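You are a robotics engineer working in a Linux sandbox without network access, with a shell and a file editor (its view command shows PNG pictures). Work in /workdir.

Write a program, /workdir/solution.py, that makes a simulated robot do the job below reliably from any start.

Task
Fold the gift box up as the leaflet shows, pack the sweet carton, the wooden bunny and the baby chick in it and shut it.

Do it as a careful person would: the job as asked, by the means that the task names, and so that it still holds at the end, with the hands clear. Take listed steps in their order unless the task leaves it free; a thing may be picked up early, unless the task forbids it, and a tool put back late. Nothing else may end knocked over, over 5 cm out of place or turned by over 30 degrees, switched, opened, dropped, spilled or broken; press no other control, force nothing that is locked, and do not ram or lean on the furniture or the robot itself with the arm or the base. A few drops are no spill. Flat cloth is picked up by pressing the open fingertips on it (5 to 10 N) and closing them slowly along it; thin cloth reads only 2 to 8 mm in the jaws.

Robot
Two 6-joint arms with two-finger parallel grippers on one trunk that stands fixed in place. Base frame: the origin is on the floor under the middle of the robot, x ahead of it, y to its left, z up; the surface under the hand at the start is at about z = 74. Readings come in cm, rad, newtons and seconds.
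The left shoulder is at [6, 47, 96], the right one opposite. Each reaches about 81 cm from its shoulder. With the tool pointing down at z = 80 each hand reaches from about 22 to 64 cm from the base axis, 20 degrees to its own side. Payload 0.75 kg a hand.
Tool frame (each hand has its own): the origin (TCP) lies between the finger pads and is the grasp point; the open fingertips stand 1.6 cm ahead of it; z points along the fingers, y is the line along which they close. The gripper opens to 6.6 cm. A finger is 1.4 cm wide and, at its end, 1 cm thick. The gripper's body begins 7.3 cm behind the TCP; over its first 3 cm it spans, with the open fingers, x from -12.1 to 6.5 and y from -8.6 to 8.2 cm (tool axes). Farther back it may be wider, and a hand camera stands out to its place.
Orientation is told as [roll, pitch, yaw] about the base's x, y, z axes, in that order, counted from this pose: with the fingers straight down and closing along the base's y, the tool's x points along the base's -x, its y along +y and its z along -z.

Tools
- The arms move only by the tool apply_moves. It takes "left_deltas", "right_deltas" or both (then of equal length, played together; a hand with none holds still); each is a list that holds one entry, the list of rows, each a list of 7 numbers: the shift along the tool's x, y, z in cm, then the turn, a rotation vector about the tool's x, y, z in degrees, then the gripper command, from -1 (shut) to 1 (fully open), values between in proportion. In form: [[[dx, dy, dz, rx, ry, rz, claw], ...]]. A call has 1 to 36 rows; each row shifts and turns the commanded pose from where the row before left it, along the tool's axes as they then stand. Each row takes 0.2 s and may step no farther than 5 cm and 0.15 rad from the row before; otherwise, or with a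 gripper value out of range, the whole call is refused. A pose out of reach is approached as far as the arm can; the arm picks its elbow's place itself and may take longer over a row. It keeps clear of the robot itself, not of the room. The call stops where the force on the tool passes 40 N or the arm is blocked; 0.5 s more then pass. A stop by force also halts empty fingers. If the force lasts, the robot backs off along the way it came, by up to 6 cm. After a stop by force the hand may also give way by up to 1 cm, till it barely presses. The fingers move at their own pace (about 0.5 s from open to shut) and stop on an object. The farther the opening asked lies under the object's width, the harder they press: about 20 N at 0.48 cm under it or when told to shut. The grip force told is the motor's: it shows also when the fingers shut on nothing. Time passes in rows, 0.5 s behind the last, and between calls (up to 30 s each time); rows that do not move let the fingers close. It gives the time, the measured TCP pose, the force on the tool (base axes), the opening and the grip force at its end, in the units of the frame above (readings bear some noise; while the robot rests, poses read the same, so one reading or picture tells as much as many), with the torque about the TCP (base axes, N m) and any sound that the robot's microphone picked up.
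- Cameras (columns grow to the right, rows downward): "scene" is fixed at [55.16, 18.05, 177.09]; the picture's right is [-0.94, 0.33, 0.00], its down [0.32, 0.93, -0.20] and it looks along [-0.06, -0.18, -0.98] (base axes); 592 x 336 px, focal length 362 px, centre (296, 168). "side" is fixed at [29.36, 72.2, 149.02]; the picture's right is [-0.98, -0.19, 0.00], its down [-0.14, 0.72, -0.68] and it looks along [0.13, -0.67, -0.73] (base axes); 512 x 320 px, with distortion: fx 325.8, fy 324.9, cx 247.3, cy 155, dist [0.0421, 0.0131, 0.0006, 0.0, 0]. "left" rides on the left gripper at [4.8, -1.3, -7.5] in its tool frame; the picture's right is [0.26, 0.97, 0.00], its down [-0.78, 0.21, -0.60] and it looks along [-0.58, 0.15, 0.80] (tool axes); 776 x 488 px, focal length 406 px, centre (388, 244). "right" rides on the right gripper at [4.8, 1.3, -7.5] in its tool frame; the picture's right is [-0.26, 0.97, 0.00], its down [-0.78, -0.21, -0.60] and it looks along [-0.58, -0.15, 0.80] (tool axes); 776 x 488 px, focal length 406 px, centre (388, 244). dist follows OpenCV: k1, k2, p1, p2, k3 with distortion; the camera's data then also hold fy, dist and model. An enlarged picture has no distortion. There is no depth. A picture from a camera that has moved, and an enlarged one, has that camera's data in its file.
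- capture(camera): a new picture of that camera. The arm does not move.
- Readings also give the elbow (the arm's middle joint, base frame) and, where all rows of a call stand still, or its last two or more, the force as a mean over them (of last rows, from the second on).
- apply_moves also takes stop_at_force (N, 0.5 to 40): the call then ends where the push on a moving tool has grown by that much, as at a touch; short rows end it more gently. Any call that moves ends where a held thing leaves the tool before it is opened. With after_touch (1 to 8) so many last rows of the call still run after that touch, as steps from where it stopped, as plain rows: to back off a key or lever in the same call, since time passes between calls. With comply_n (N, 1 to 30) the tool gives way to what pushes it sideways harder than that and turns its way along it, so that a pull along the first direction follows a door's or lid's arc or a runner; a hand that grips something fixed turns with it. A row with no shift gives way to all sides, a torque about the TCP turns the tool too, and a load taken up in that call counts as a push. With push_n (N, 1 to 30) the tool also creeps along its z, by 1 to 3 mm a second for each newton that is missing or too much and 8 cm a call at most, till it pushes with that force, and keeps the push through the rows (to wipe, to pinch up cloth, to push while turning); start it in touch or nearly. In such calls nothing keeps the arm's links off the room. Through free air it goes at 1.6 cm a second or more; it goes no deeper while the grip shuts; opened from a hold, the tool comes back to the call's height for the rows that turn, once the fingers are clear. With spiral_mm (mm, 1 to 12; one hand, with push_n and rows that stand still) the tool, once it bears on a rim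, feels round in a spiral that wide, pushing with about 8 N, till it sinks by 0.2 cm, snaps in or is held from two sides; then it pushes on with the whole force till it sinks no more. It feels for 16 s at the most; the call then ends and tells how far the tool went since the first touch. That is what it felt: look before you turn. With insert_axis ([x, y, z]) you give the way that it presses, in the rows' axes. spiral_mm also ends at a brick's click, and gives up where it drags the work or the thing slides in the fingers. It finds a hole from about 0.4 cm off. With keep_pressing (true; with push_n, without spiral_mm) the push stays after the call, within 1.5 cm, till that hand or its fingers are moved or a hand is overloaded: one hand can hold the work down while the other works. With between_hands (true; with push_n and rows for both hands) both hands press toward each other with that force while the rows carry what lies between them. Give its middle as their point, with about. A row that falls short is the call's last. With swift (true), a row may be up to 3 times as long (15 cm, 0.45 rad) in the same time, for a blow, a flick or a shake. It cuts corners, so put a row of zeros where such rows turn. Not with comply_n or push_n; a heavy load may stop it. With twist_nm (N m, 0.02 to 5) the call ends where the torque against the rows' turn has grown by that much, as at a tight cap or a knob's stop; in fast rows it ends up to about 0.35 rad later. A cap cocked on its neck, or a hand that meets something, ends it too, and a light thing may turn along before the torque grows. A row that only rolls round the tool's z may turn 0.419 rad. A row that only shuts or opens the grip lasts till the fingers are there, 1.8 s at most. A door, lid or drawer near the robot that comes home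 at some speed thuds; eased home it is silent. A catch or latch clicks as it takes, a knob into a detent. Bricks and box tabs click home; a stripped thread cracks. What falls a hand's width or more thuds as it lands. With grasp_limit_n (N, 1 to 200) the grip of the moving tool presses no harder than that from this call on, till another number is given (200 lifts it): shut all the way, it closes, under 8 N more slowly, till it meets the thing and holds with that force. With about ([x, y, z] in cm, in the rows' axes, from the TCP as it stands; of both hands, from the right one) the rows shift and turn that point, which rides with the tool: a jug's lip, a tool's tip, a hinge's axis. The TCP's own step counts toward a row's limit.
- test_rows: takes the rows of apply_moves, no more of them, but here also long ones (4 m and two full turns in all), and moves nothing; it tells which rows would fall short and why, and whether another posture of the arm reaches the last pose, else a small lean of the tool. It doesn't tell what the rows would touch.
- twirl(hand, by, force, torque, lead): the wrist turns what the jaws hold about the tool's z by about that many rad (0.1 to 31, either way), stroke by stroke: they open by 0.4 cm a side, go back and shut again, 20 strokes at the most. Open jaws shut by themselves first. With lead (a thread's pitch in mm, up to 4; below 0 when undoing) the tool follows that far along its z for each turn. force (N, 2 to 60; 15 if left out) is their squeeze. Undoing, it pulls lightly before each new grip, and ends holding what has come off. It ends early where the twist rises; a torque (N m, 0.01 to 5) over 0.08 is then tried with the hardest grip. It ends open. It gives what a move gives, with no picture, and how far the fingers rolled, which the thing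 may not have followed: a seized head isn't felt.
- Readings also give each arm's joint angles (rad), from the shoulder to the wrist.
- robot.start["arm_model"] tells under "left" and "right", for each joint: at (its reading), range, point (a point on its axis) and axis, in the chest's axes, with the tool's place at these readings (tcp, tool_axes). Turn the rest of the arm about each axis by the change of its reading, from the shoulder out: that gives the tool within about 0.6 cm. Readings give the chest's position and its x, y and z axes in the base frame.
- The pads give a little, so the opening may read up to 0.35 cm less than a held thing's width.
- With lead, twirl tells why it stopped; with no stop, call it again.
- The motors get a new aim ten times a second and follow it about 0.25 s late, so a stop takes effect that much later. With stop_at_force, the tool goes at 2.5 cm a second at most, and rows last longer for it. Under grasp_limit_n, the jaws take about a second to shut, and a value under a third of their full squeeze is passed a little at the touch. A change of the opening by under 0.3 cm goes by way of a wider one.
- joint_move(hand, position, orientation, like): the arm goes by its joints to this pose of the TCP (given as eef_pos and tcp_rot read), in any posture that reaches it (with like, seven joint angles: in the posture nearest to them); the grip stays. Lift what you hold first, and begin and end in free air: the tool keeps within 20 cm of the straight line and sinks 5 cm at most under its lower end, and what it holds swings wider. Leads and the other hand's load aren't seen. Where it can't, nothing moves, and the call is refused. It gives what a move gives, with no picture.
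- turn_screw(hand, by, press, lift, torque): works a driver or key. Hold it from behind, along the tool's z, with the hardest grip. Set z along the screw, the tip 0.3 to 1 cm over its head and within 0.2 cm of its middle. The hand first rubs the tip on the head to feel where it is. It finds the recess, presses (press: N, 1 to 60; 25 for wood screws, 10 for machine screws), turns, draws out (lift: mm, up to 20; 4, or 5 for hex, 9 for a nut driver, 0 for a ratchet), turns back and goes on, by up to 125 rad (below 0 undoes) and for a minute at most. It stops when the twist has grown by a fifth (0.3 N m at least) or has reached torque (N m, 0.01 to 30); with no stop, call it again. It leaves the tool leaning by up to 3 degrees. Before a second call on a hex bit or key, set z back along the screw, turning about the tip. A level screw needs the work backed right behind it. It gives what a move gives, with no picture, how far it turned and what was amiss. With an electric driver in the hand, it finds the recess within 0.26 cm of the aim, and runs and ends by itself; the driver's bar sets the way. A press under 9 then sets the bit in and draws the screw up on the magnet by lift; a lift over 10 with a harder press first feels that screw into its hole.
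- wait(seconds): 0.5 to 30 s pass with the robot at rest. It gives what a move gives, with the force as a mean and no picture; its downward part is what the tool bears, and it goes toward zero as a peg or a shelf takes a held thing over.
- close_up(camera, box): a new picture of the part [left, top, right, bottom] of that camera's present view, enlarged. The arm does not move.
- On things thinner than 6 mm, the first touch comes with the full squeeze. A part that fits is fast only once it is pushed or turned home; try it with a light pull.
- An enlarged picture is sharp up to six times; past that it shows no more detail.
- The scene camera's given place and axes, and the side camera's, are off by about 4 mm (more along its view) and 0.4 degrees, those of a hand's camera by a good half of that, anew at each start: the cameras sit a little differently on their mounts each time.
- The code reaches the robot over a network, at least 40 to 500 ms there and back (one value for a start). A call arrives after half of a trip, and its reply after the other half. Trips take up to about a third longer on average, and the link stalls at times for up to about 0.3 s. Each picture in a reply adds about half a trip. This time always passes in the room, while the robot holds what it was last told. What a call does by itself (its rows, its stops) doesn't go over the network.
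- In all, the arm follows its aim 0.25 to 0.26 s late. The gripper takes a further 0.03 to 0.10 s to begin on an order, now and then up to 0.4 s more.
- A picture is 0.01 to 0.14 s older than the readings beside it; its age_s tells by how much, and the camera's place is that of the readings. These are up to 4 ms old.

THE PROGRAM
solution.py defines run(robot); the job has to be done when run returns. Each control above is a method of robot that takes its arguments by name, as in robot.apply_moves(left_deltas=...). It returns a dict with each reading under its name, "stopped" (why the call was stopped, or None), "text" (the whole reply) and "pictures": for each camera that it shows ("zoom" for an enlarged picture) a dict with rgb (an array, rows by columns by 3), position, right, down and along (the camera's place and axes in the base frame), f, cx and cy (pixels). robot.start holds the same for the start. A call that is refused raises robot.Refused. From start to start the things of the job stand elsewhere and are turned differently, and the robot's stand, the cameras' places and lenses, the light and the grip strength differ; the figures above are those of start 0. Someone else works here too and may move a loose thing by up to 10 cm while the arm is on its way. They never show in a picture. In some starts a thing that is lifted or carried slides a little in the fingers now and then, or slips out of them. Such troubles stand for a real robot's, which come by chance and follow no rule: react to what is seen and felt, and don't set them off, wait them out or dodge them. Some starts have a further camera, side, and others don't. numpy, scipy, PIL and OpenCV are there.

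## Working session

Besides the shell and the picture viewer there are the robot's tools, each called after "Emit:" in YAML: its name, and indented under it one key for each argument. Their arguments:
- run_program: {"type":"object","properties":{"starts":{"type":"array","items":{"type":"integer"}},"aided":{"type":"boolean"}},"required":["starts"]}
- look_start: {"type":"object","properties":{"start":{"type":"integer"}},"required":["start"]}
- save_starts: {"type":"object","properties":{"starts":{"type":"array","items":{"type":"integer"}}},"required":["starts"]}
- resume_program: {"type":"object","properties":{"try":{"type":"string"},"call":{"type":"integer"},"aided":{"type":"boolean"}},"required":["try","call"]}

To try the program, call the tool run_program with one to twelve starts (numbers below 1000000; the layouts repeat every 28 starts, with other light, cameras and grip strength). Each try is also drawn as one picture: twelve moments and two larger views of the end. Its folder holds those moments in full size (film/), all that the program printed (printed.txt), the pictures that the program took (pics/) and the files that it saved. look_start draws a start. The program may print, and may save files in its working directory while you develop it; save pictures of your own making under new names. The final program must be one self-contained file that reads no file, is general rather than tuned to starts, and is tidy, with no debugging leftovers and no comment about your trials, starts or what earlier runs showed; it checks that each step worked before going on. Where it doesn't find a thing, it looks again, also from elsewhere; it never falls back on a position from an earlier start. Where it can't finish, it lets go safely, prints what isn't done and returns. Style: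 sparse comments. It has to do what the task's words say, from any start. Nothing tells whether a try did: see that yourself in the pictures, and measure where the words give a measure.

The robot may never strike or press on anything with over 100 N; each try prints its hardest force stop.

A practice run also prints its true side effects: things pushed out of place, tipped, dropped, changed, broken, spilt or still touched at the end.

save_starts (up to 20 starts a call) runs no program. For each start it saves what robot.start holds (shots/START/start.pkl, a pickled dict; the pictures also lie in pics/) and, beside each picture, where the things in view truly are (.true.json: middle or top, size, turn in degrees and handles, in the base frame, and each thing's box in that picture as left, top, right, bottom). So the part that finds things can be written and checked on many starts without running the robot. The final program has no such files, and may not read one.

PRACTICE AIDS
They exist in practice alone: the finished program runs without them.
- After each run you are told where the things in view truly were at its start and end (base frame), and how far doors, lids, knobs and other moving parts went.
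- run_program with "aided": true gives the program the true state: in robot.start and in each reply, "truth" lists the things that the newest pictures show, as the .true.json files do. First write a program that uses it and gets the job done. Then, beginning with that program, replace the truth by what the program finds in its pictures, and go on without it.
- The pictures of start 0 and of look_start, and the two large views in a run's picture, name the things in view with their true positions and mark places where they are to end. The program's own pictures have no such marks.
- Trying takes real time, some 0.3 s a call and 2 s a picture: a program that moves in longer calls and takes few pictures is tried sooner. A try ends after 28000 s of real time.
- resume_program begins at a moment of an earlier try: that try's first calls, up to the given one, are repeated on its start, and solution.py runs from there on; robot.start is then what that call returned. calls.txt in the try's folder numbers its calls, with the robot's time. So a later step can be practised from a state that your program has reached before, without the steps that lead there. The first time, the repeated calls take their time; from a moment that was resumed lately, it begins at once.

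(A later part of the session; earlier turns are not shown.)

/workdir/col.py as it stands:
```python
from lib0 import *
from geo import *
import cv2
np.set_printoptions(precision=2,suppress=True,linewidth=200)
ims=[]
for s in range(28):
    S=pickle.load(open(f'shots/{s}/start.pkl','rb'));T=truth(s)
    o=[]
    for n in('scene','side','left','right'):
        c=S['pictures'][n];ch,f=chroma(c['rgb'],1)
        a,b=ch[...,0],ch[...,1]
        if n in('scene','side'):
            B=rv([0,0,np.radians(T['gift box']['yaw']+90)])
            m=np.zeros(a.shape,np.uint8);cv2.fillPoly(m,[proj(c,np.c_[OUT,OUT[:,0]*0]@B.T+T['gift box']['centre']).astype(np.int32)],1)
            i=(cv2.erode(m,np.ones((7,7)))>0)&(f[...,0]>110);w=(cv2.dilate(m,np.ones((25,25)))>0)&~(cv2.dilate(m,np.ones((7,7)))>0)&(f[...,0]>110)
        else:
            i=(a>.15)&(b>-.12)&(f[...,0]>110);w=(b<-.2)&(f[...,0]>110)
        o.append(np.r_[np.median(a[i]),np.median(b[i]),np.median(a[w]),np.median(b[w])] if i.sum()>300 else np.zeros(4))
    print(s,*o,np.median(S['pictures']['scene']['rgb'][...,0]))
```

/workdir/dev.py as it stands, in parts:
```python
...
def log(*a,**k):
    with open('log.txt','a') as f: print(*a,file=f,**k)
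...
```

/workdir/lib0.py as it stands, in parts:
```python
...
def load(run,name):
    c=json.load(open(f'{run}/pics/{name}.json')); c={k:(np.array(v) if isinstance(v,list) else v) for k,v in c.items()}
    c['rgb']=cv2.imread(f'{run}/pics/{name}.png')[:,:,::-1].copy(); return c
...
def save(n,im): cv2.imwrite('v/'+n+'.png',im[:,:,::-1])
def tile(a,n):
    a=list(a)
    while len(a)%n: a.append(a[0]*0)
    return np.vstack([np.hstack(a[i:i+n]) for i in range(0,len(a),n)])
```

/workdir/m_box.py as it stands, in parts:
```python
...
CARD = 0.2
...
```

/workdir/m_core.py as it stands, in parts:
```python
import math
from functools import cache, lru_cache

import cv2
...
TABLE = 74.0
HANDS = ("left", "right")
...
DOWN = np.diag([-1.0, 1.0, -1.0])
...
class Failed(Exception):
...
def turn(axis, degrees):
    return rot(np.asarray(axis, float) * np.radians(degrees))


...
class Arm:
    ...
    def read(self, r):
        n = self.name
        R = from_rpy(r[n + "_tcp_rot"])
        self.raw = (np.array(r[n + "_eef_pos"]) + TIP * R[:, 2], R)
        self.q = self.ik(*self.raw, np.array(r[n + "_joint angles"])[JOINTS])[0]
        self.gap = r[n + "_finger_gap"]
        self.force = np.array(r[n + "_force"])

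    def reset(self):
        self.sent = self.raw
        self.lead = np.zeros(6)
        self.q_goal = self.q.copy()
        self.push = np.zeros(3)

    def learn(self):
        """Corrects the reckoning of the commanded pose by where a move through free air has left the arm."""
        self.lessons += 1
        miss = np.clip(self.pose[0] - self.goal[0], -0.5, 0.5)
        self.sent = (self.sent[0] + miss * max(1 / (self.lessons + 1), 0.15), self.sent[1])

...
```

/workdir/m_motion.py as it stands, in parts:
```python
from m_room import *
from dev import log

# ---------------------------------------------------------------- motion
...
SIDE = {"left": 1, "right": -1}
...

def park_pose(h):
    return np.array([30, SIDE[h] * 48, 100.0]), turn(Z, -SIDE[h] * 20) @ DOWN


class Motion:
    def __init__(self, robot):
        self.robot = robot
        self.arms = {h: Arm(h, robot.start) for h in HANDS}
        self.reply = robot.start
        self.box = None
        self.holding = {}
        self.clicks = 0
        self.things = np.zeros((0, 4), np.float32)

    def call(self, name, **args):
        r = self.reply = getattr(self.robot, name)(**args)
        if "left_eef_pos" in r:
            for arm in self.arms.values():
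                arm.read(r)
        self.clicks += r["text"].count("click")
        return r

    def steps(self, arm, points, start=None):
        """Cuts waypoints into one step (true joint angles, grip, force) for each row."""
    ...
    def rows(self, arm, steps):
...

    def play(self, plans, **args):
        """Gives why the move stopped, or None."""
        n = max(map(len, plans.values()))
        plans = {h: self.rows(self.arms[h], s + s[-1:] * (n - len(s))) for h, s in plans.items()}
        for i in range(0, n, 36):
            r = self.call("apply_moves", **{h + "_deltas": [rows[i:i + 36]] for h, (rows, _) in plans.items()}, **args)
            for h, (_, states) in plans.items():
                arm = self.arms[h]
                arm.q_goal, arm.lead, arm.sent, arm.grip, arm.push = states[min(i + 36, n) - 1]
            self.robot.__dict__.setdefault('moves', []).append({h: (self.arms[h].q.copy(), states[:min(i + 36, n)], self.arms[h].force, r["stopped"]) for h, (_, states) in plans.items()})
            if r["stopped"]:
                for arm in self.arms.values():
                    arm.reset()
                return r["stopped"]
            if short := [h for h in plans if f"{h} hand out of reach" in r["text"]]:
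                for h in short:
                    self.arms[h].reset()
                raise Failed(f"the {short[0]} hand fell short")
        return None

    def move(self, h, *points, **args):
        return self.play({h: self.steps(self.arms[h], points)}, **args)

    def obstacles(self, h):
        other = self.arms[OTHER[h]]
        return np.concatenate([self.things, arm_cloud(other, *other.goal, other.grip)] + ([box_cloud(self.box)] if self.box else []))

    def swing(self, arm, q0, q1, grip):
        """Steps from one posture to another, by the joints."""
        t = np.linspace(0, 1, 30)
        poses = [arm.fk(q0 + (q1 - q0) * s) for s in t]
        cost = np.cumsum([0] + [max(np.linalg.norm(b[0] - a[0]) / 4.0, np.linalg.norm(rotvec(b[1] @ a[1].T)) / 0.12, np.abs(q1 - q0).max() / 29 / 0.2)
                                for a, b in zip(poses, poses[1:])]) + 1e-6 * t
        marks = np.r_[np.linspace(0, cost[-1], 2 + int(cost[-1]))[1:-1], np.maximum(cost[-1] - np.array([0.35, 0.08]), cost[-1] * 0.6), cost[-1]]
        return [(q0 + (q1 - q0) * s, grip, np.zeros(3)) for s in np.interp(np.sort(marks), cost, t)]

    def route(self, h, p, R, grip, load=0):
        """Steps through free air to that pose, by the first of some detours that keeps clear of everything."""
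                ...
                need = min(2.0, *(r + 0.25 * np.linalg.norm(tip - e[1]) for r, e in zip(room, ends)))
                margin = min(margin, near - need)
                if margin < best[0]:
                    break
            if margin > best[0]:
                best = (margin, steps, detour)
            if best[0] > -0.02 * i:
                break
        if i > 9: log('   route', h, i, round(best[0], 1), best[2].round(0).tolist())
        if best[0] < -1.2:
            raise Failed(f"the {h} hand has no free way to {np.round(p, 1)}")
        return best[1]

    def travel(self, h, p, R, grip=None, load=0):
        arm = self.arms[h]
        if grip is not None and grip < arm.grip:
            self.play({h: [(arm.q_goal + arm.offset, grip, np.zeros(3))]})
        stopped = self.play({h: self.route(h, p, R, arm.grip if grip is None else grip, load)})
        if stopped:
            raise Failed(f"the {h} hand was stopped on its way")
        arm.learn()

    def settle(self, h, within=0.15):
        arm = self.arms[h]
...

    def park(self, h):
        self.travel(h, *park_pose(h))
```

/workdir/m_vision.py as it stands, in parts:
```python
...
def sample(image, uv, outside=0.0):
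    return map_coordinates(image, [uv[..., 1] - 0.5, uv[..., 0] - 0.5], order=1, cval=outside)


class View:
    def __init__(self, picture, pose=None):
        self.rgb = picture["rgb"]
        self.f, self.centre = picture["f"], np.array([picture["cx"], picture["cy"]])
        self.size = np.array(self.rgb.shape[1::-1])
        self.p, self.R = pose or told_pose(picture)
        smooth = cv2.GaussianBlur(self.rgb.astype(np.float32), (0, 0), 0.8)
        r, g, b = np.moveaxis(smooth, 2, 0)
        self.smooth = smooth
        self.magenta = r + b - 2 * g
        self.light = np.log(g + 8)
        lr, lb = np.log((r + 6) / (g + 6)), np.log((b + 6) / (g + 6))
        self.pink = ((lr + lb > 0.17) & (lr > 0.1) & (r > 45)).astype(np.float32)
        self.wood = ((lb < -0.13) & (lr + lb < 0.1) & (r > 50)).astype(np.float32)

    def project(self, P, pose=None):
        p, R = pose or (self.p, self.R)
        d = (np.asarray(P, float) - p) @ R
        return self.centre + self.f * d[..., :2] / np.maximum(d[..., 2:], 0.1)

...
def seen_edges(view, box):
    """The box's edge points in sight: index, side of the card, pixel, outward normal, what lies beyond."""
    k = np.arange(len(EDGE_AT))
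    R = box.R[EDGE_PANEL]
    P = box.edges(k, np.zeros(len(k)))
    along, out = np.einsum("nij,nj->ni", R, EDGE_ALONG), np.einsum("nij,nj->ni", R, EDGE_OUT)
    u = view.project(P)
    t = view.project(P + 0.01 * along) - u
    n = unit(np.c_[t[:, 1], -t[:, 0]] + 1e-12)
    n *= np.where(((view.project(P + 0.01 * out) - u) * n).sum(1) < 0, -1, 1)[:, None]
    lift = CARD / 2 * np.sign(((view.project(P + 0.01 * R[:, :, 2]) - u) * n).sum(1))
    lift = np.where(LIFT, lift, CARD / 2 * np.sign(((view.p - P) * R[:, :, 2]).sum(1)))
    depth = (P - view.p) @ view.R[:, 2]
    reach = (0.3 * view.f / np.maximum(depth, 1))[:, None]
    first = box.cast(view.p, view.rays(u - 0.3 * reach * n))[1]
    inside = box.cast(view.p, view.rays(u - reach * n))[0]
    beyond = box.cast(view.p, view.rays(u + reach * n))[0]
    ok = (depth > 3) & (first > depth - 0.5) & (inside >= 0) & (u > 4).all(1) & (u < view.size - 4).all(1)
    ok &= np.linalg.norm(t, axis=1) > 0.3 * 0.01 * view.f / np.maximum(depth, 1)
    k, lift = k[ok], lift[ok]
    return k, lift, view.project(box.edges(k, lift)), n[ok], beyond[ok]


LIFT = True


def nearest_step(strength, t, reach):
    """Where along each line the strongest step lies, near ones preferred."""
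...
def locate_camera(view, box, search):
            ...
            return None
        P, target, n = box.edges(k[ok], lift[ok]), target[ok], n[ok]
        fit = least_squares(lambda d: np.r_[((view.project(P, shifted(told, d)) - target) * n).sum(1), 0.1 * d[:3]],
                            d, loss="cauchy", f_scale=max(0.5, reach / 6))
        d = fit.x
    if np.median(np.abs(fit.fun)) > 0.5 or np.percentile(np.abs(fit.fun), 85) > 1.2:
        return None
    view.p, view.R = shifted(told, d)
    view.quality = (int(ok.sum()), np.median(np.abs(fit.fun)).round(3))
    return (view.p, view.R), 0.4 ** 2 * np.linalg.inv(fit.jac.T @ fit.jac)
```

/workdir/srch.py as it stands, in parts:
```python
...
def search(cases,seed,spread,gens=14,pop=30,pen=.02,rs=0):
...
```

```bash
cd /workdir && mkdir -p old && cp m_*.py dev.py fake.py why.py tune.py old/ && mv cal1.py cal2.py cal3.py cal4.py fr.py fr2.py fr3.py geo.py old_task1.py s1.py s2.py srch.py t1.py trk.py sol_a.py sol_b.py sol_side.py col.py old/ && python - <<'E'
from lib0 import *
# colour casts per start and camera
import sys
from m_vision import *
for s in range(0,28):
    S=pickle.load(open(f'shots/{s}/start.pkl','rb'));o=[]
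    for c in('scene','left','right'):
        v=View(S['pictures'][c]);r,g,b=np.moveaxis(v.smooth,2,0);lr,lb=np.log((r+6)/(g+6)),np.log((b+6)/(g+6))
        for m in(v.pink>0,v.wood>0):
            o.append('%5.2f %5.2f %3d'%(np.median(lr[m]),np.median(lb[m]),np.median(g[m])) if m.sum()>500 else ' '*15)
    print('%2d'%s,' | '.join(o))
E
```

```text
 0  0.33  0.06 138 |  0.22 -0.31 134 |  0.32  0.06 161 |  0.23 -0.31 166 |  0.34  0.08 152 |  0.24 -0.30 144
 1  0.23  0.04 171 |  0.13 -0.34 164 |                 | -0.24 -0.15 176 |  0.37 -0.04 142 |  0.25 -0.42 146
 2  0.30  0.10 132 |  0.19 -0.28 125 |  0.31  0.09 164 |  0.21 -0.29 159 |  0.29  0.11 139 |  0.18 -0.28 143
 3  0.26  0.11 142 |  0.14 -0.24 158 |  0.24  0.12 164 |  0.14 -0.25 161 |  0.27  0.12 103 |  0.11 -0.25 146
 4  0.37 -0.00 126 |  0.25 -0.38 145 |  0.34  0.04 144 |  0.23 -0.36 152 |  0.35  0.01 135 |  0.24 -0.39 152
 5  0.36  0.03 117 |  0.22 -0.31 121 |  0.40 -0.00 151 |  0.26 -0.36 159 |  0.28  0.08 158 |  0.15 -0.27 188
 6  0.30  0.06 135 |  0.19 -0.32 124 |  0.30  0.10 153 |  0.20 -0.28 149 |                 |  0.16 -0.28 146
 7  0.32  0.07 158 |  0.23 -0.31 142 |  0.30  0.07 181 |  0.24 -0.32 184 |  0.30  0.06 178 |  0.21 -0.32 177
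 8  0.34  0.03 145 |  0.21 -0.34 148 |  0.34  0.00 148 |  0.21 -0.37 156 |  0.35  0.05 119 |  0.20 -0.33 135
 9  0.36  0.01 111 |  0.24 -0.36 117 |  0.36  0.04 133 |  0.25 -0.35 140 |  0.31  0.03 134 |  0.19 -0.37 142
10  0.35  0.01 144 |  0.24 -0.36 142 |  0.33 -0.01 160 |  0.22 -0.40 157 |                 |  0.25 -0.40 154
11  0.30  0.06 118 |  0.19 -0.32 112 |  0.34  0.04 133 |  0.22 -0.35 144 |  0.28  0.05 120 |  0.18 -0.32 131
12  0.34  0.04 136 |  0.23 -0.34 147 |  0.26  0.07 157 |  0.16 -0.31 170 |  0.32  0.04 163 |  0.22 -0.35 160
13  0.29  0.06 137 |  0.17 -0.31 137 |  0.29  0.05 116 |  0.18 -0.35 115 |  0.33  0.01 142 |  0.23 -0.39 136
14  0.29  0.08 184 |  0.22 -0.29 173 |  0.33  0.09 145 |  0.22 -0.30 139 |  0.34  0.07 143 |  0.24 -0.31 145
15  0.28  0.07 147 |  0.17 -0.31 136 |  0.31  0.07 136 |  0.19 -0.32 151 |  0.30  0.05 136 |  0.19 -0.36 118
16  0.27  0.11 133 |  0.15 -0.25 143 |  0.33  0.07 135 |  0.22 -0.31 144 |  0.29  0.09 170 |  0.18 -0.27 180
17  0.31  0.07 142 |  0.20 -0.31 140 |  0.33  0.06 149 |  0.23 -0.33 150 |                 |  0.21 -0.32 128
18  0.31  0.09 128 |  0.21 -0.30 120 |  0.28  0.08 139 |  0.18 -0.31 136 |  0.26  0.10 146 |  0.15 -0.30 133
19  0.33  0.02 130 |  0.20 -0.33 133 |  0.32  0.06 140 |  0.24 -0.36 133 |  0.30  0.07 161 |  0.19 -0.33 144
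20  0.31  0.06 167 |  0.23 -0.30 157 |  0.32  0.07 130 |  0.21 -0.31 127 |                 |  0.25 -0.32 161
21  0.38  0.01 115 |  0.23 -0.34 135 |  0.36  0.03 129 |  0.23 -0.33 144 |  0.36 -0.01 118 |  0.23 -0.39 116
22  0.31  0.04 175 |  0.22 -0.30 178 |  0.27  0.05 167 |  0.16 -0.29 174 |  0.37  0.02 164 |  0.26 -0.35 175
23  0.32  0.06 125 |  0.20 -0.32 134 |  0.27  0.09 156 |  0.17 -0.29 158 |  0.19  0.03 190 |  0.01 -0.29 252
24  0.36 -0.00 137 |  0.24 -0.36 144 |  0.34  0.01 129 |  0.21 -0.36 123 |  0.33  0.01 172 |  0.23 -0.39 151
25  0.36  0.02 109 |  0.24 -0.35 109 |  0.36  0.03 125 |  0.25 -0.37 134 |  0.35  0.01 149 |  0.26 -0.39 130
26  0.31  0.09 134 |  0.20 -0.27 143 |  0.30  0.09 162 |  0.20 -0.28 180 |  0.27  0.07 190 |  0.21 -0.30 166
27  0.31  0.05 134 |  0.20 -0.33 134 |  0.31  0.09 118 |  0.19 -0.29 138 |                 |  0.18 -0.31 142
```

```bash
cd /workdir && python - <<'E'
import re
s=open('m_motion.py').read()
s=s.replace('from dev import log\n','')
s=s.replace('''def park_pose(h):
    return np.array([30, SIDE[h] * 48, 100.0]), turn(Z, -SIDE[h] * 20) @ DOWN


''','')
s=s.replace('''        self.holding = {}
        self.clicks = 0
''','''        self.carrying = False
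        self.trail = {h: [] for h in HANDS}
        self.clicks = 0
''')
a=s.index('    def play(self');b=s.index('    def obstacles(')
s=s[:a]+'''    def play(self, plans, **args):
        """Runs steps, the same number for each hand. Card that springs from a finger does not end the move."""
        while n := min(36, *map(len, plans.values())):
            held = {h: (arm.q_goal + arm.offset, arm.grip, arm.push) for h, arm in self.arms.items() if arm.push.any()}
            parts = {h: self.rows(self.arms[h], steps[:n]) for h, steps in plans.items()}
            r = self.call("apply_moves", **{h + "_deltas": [rows] for h, (rows, _) in parts.items()}, **args)
            if row := re.search(r"row (\\d+)", r["stopped"] or ""):
                n = min(n, max(int(row[1]), 1))
            for h, (_, states) in parts.items():
                arm = self.arms[h]
                arm.q_goal, arm.lead, arm.sent, arm.grip, arm.push = states[n - 1]
                self.trail[h] += plans[h][:n]
            short = [h for h in plans if f"{h} hand out of reach" in r["text"]]
            for h in HANDS if r["stopped"] else short:
                self.arms[h].reset()
            if short:
                raise Failed(f"the {short[0]} hand fell short")
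            if r["stopped"] and (self.carrying or "left the tool" not in r["stopped"]):
                raise Failed(r["stopped"])
            plans = {h: steps[n - bool(r["stopped"]):] for h, steps in plans.items()}
            if r["stopped"]:
                plans = {h: [step] * min(map(len, plans.values())) for h, step in held.items()} | plans

    def move(self, h, *points, **args):
        self.play({h: self.steps(self.arms[h], points)}, **args)

    def wait(self, seconds):
        self.call("wait", seconds=seconds)

    def back_out(self, h):
        """Takes a hand back along the way that it has come since it left free air."""
        trail = [(q, grip, np.zeros(3)) for q, grip, _ in self.trail[h][::-1]]
        self.play({h: trail}, grasp_limit_n=200)
        self.trail[h] = []

'''+s[b:]
s=s.replace("        if i > 9: log('   route', h, i, round(best[0], 1), best[2].round(0).tolist())\n","")
a=s.index('        stopped = self.play({h: self.route');b=s.index('        arm.learn()\n\n    def settle')
s=s[:a]+'''        steps = self.route(h, p, R, arm.grip if grip is None else grip, load)
        self.trail[h] = []
        self.play({h: steps})
        self.trail[h] = steps[-1:]
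'''+s[b:]
s=s[:s.index('\n    def park(self')]
open('m_motion.py','w').write(s)
s=open('m_core.py').read().replace('import math\n','import math\nimport re\n');open('m_core.py','w').write(s)

s=open('m_vision.py').read()
s=s.replace('''    lift = np.where(LIFT, lift, CARD / 2 * np.sign(((view.p - P) * R[:, :, 2]).sum(1)))\n''','').replace('LIFT = True\n\n\n','')
s=s.replace("    view.quality = (int(ok.sum()), np.median(np.abs(fit.fun)).round(3))\n","")
s=s.replace('''        self.wood = ((lb < -0.13) & (lr + lb < 0.1) & (r > 50)).astype(np.float32)
''','''        self.wood = ((lb < -0.13) & (lr + lb < 0.1) & (r > 50)).astype(np.float32)
        self.blue = ((lb - lr > 0.2) & (lb > 0.03) & (b > 60)).astype(np.float32)
        self.pale = ((np.abs(lr) < 0.13) & (np.abs(lb) < 0.13) & (g > 100)).astype(np.float32)
        self.lr, self.lb = lr, lb
''')
s+='''

# ---------------------------------------------------------------- the table and the things on it
CELL = 0.5
TABLE_X, TABLE_Y = np.meshgrid(np.arange(10, 85, CELL), np.arange(-55, 55, CELL), indexing="ij")


def blobs(mask, close):
    mask = cv2.morphologyEx(mask.astype(np.uint8), cv2.MORPH_CLOSE, np.ones((close, close), np.uint8))
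    return sorted(cv2.findContours(mask, cv2.RETR_EXTERNAL, cv2.CHAIN_APPROX_SIMPLE)[0], key=cv2.contourArea, reverse=True)


def filled(outline, shape):
    return cv2.fillPoly(np.zeros(shape, np.uint8), [outline.astype(np.int32)], 1) > 0


def survey(view):
    """How far each cell of the table is from its edge, the tray and the leaflet, and points on these two."""
    uv = view.project(np.dstack([TABLE_X, TABLE_Y, np.full(TABLE_X.shape, TABLE + 0.4)]))
    top, blue, pale = (sample(m, uv) > 0.5 for m in (view.wood + view.pink, view.blue, view.pale))
    table = filled(cv2.convexHull(blobs(cv2.erode(top.astype(np.uint8), np.ones((3, 3), np.uint8)), 5)[0]), top.shape)
    tray = np.zeros_like(table)
    for outline in blobs(blue & table, 5):
        if cv2.contourArea(outline) * CELL ** 2 > 40:
            tray |= filled(cv2.convexHull(outline), top.shape)
    paper = cv2.morphologyEx((pale & ~tray & (TABLE_X > 48)).astype(np.uint8), cv2.MORPH_OPEN, np.ones((2, 5), np.uint8)) > 0
    beyond = np.cumsum(paper, 0) > 0
    foot = (np.cumsum(beyond, 0) == 1) & table
    points = [np.c_[TABLE_X[m] + 0.45 * z, TABLE_Y[m], np.full((m.sum(), 2), [TABLE + z, 0])][::3] for m, z in [(tray, 1)] + [(foot, z) for z in range(0, 28, 3)]]
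    free = (table & ~tray & ~beyond).astype(np.uint8)
    return cv2.distanceTransform(free, cv2.DIST_L2, 5) * CELL, np.concatenate(points).astype(np.float32)
'''
open('m_vision.py','w').write(s)
E
cat > t_survey.py <<'E'
from lib0 import *
from m_vision import *
ims=[]
for s in range(28):
    S=pickle.load(open(f'shots/{s}/start.pkl','rb'));v=View(S['pictures']['scene'])
    free,pts=survey(v)
    uv=v.project(np.dstack([TABLE_X,TABLE_Y,TABLE_X*0+74.4])).astype(np.float32)-.5
    im=cv2.remap(v.rgb,uv[...,0],uv[...,1],1)
    im[free==0]//=2
    p=pts[pts[:,2]<75.5];im[((p[:,0]-10)/CELL).astype(int).clip(0,149),((p[:,1]+55)/CELL).astype(int)]=(255,0,0)
    ims.append(im[::-1,::-1])
save('a',tile(ims,6))
E
python t_survey.py
```

```text
(no output)
```

View /workdir/v/a.png

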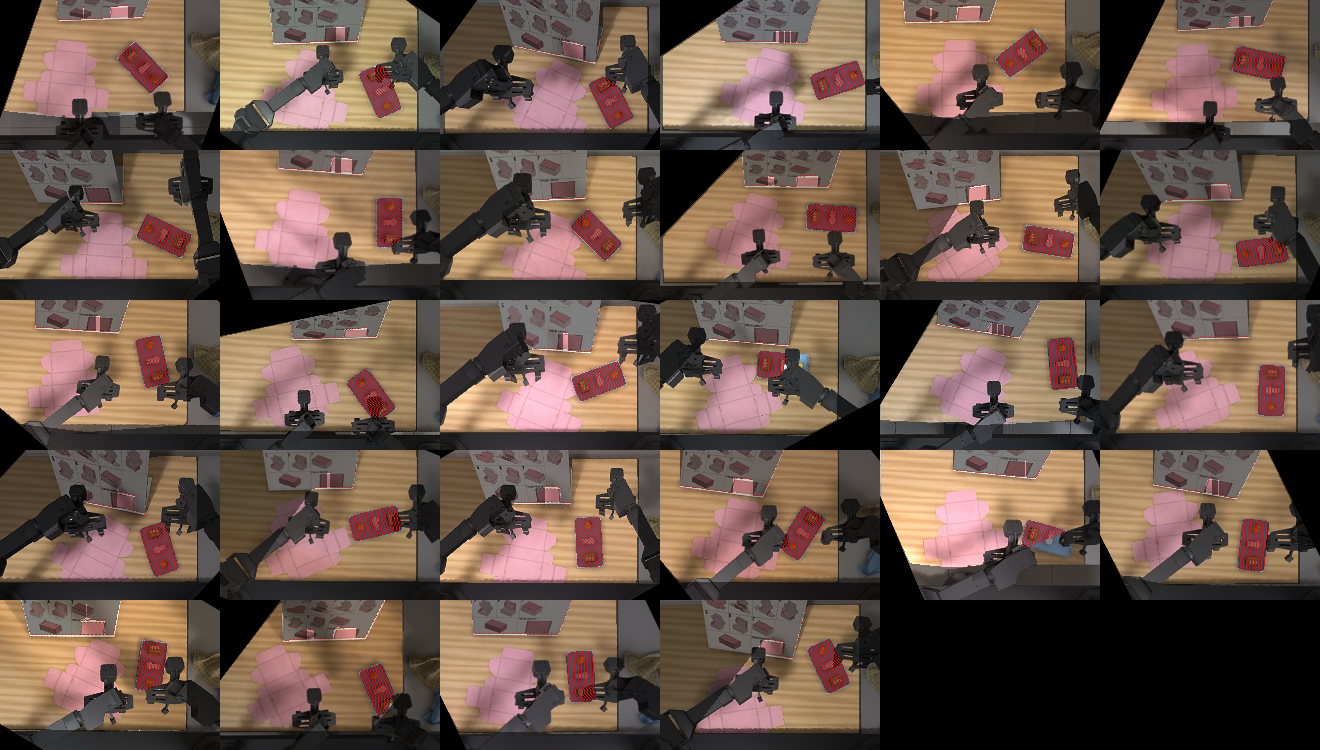

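```bash
cd /workdir && python - <<'E'
s=open('m_vision.py').read()
s=s[:s.index('def blobs(')]+'''def blobs(mask, close):
    mask = cv2.morphologyEx(mask.astype(np.uint8), cv2.MORPH_CLOSE, np.ones((close, close), np.uint8))
    return sorted(cv2.findContours(mask, cv2.RETR_EXTERNAL, cv2.CHAIN_APPROX_SIMPLE)[0], key=cv2.contourArea, reverse=True)


def hull(mask, area):
    """The cells within the convex hull of all patches of at least that many square cm."""
    mask = cv2.morphologyEx(mask.astype(np.uint8), cv2.MORPH_OPEN, np.ones((2, 2), np.uint8))
    patches = [outline for outline in blobs(mask, 3) if cv2.contourArea(outline) * CELL ** 2 > area]
    return cv2.fillPoly(0 * mask, [cv2.convexHull(np.concatenate(patches))] if patches else [], 1) > 0


def survey(view):
    """How far each cell of the table is from its edge, the tray and the leaflet, and points on these two."""
    uv = view.project(np.dstack([TABLE_X, TABLE_Y, np.full(TABLE_X.shape, TABLE + 0.4)]))
    table = hull(sample(view.wood + view.pink, uv) > 0.5, 250)
    tray = hull((sample(view.blue, uv) > 0.5) & table, 15)
    paper = hull((sample(view.pale, uv) > 0.5) & table & ~tray & (TABLE_X > 48), 60)
    beyond = np.cumsum(paper, 0) > 0
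    foot = (np.cumsum(beyond, 0) == 1) & (np.arange(TABLE_Y.shape[1]) % 4 == 0)
    rim = tray & (np.indices(tray.shape) % 3 == 0).all(0)
    points = [np.c_[TABLE_X[m] + 0.45 * z, TABLE_Y[m], np.tile([TABLE + z, 0], (m.sum(), 1))] for m, z in [(rim, 1)] + [(foot, z) for z in range(0, 28, 3)]]
    free = (table & ~tray & ~beyond).astype(np.uint8)
    return cv2.distanceTransform(free, cv2.DIST_L2, 5) * CELL, np.concatenate(points).astype(np.float32)
'''
open('m_vision.py','w').write(s)
E
python t_survey.py
```

```text
(no output)
```

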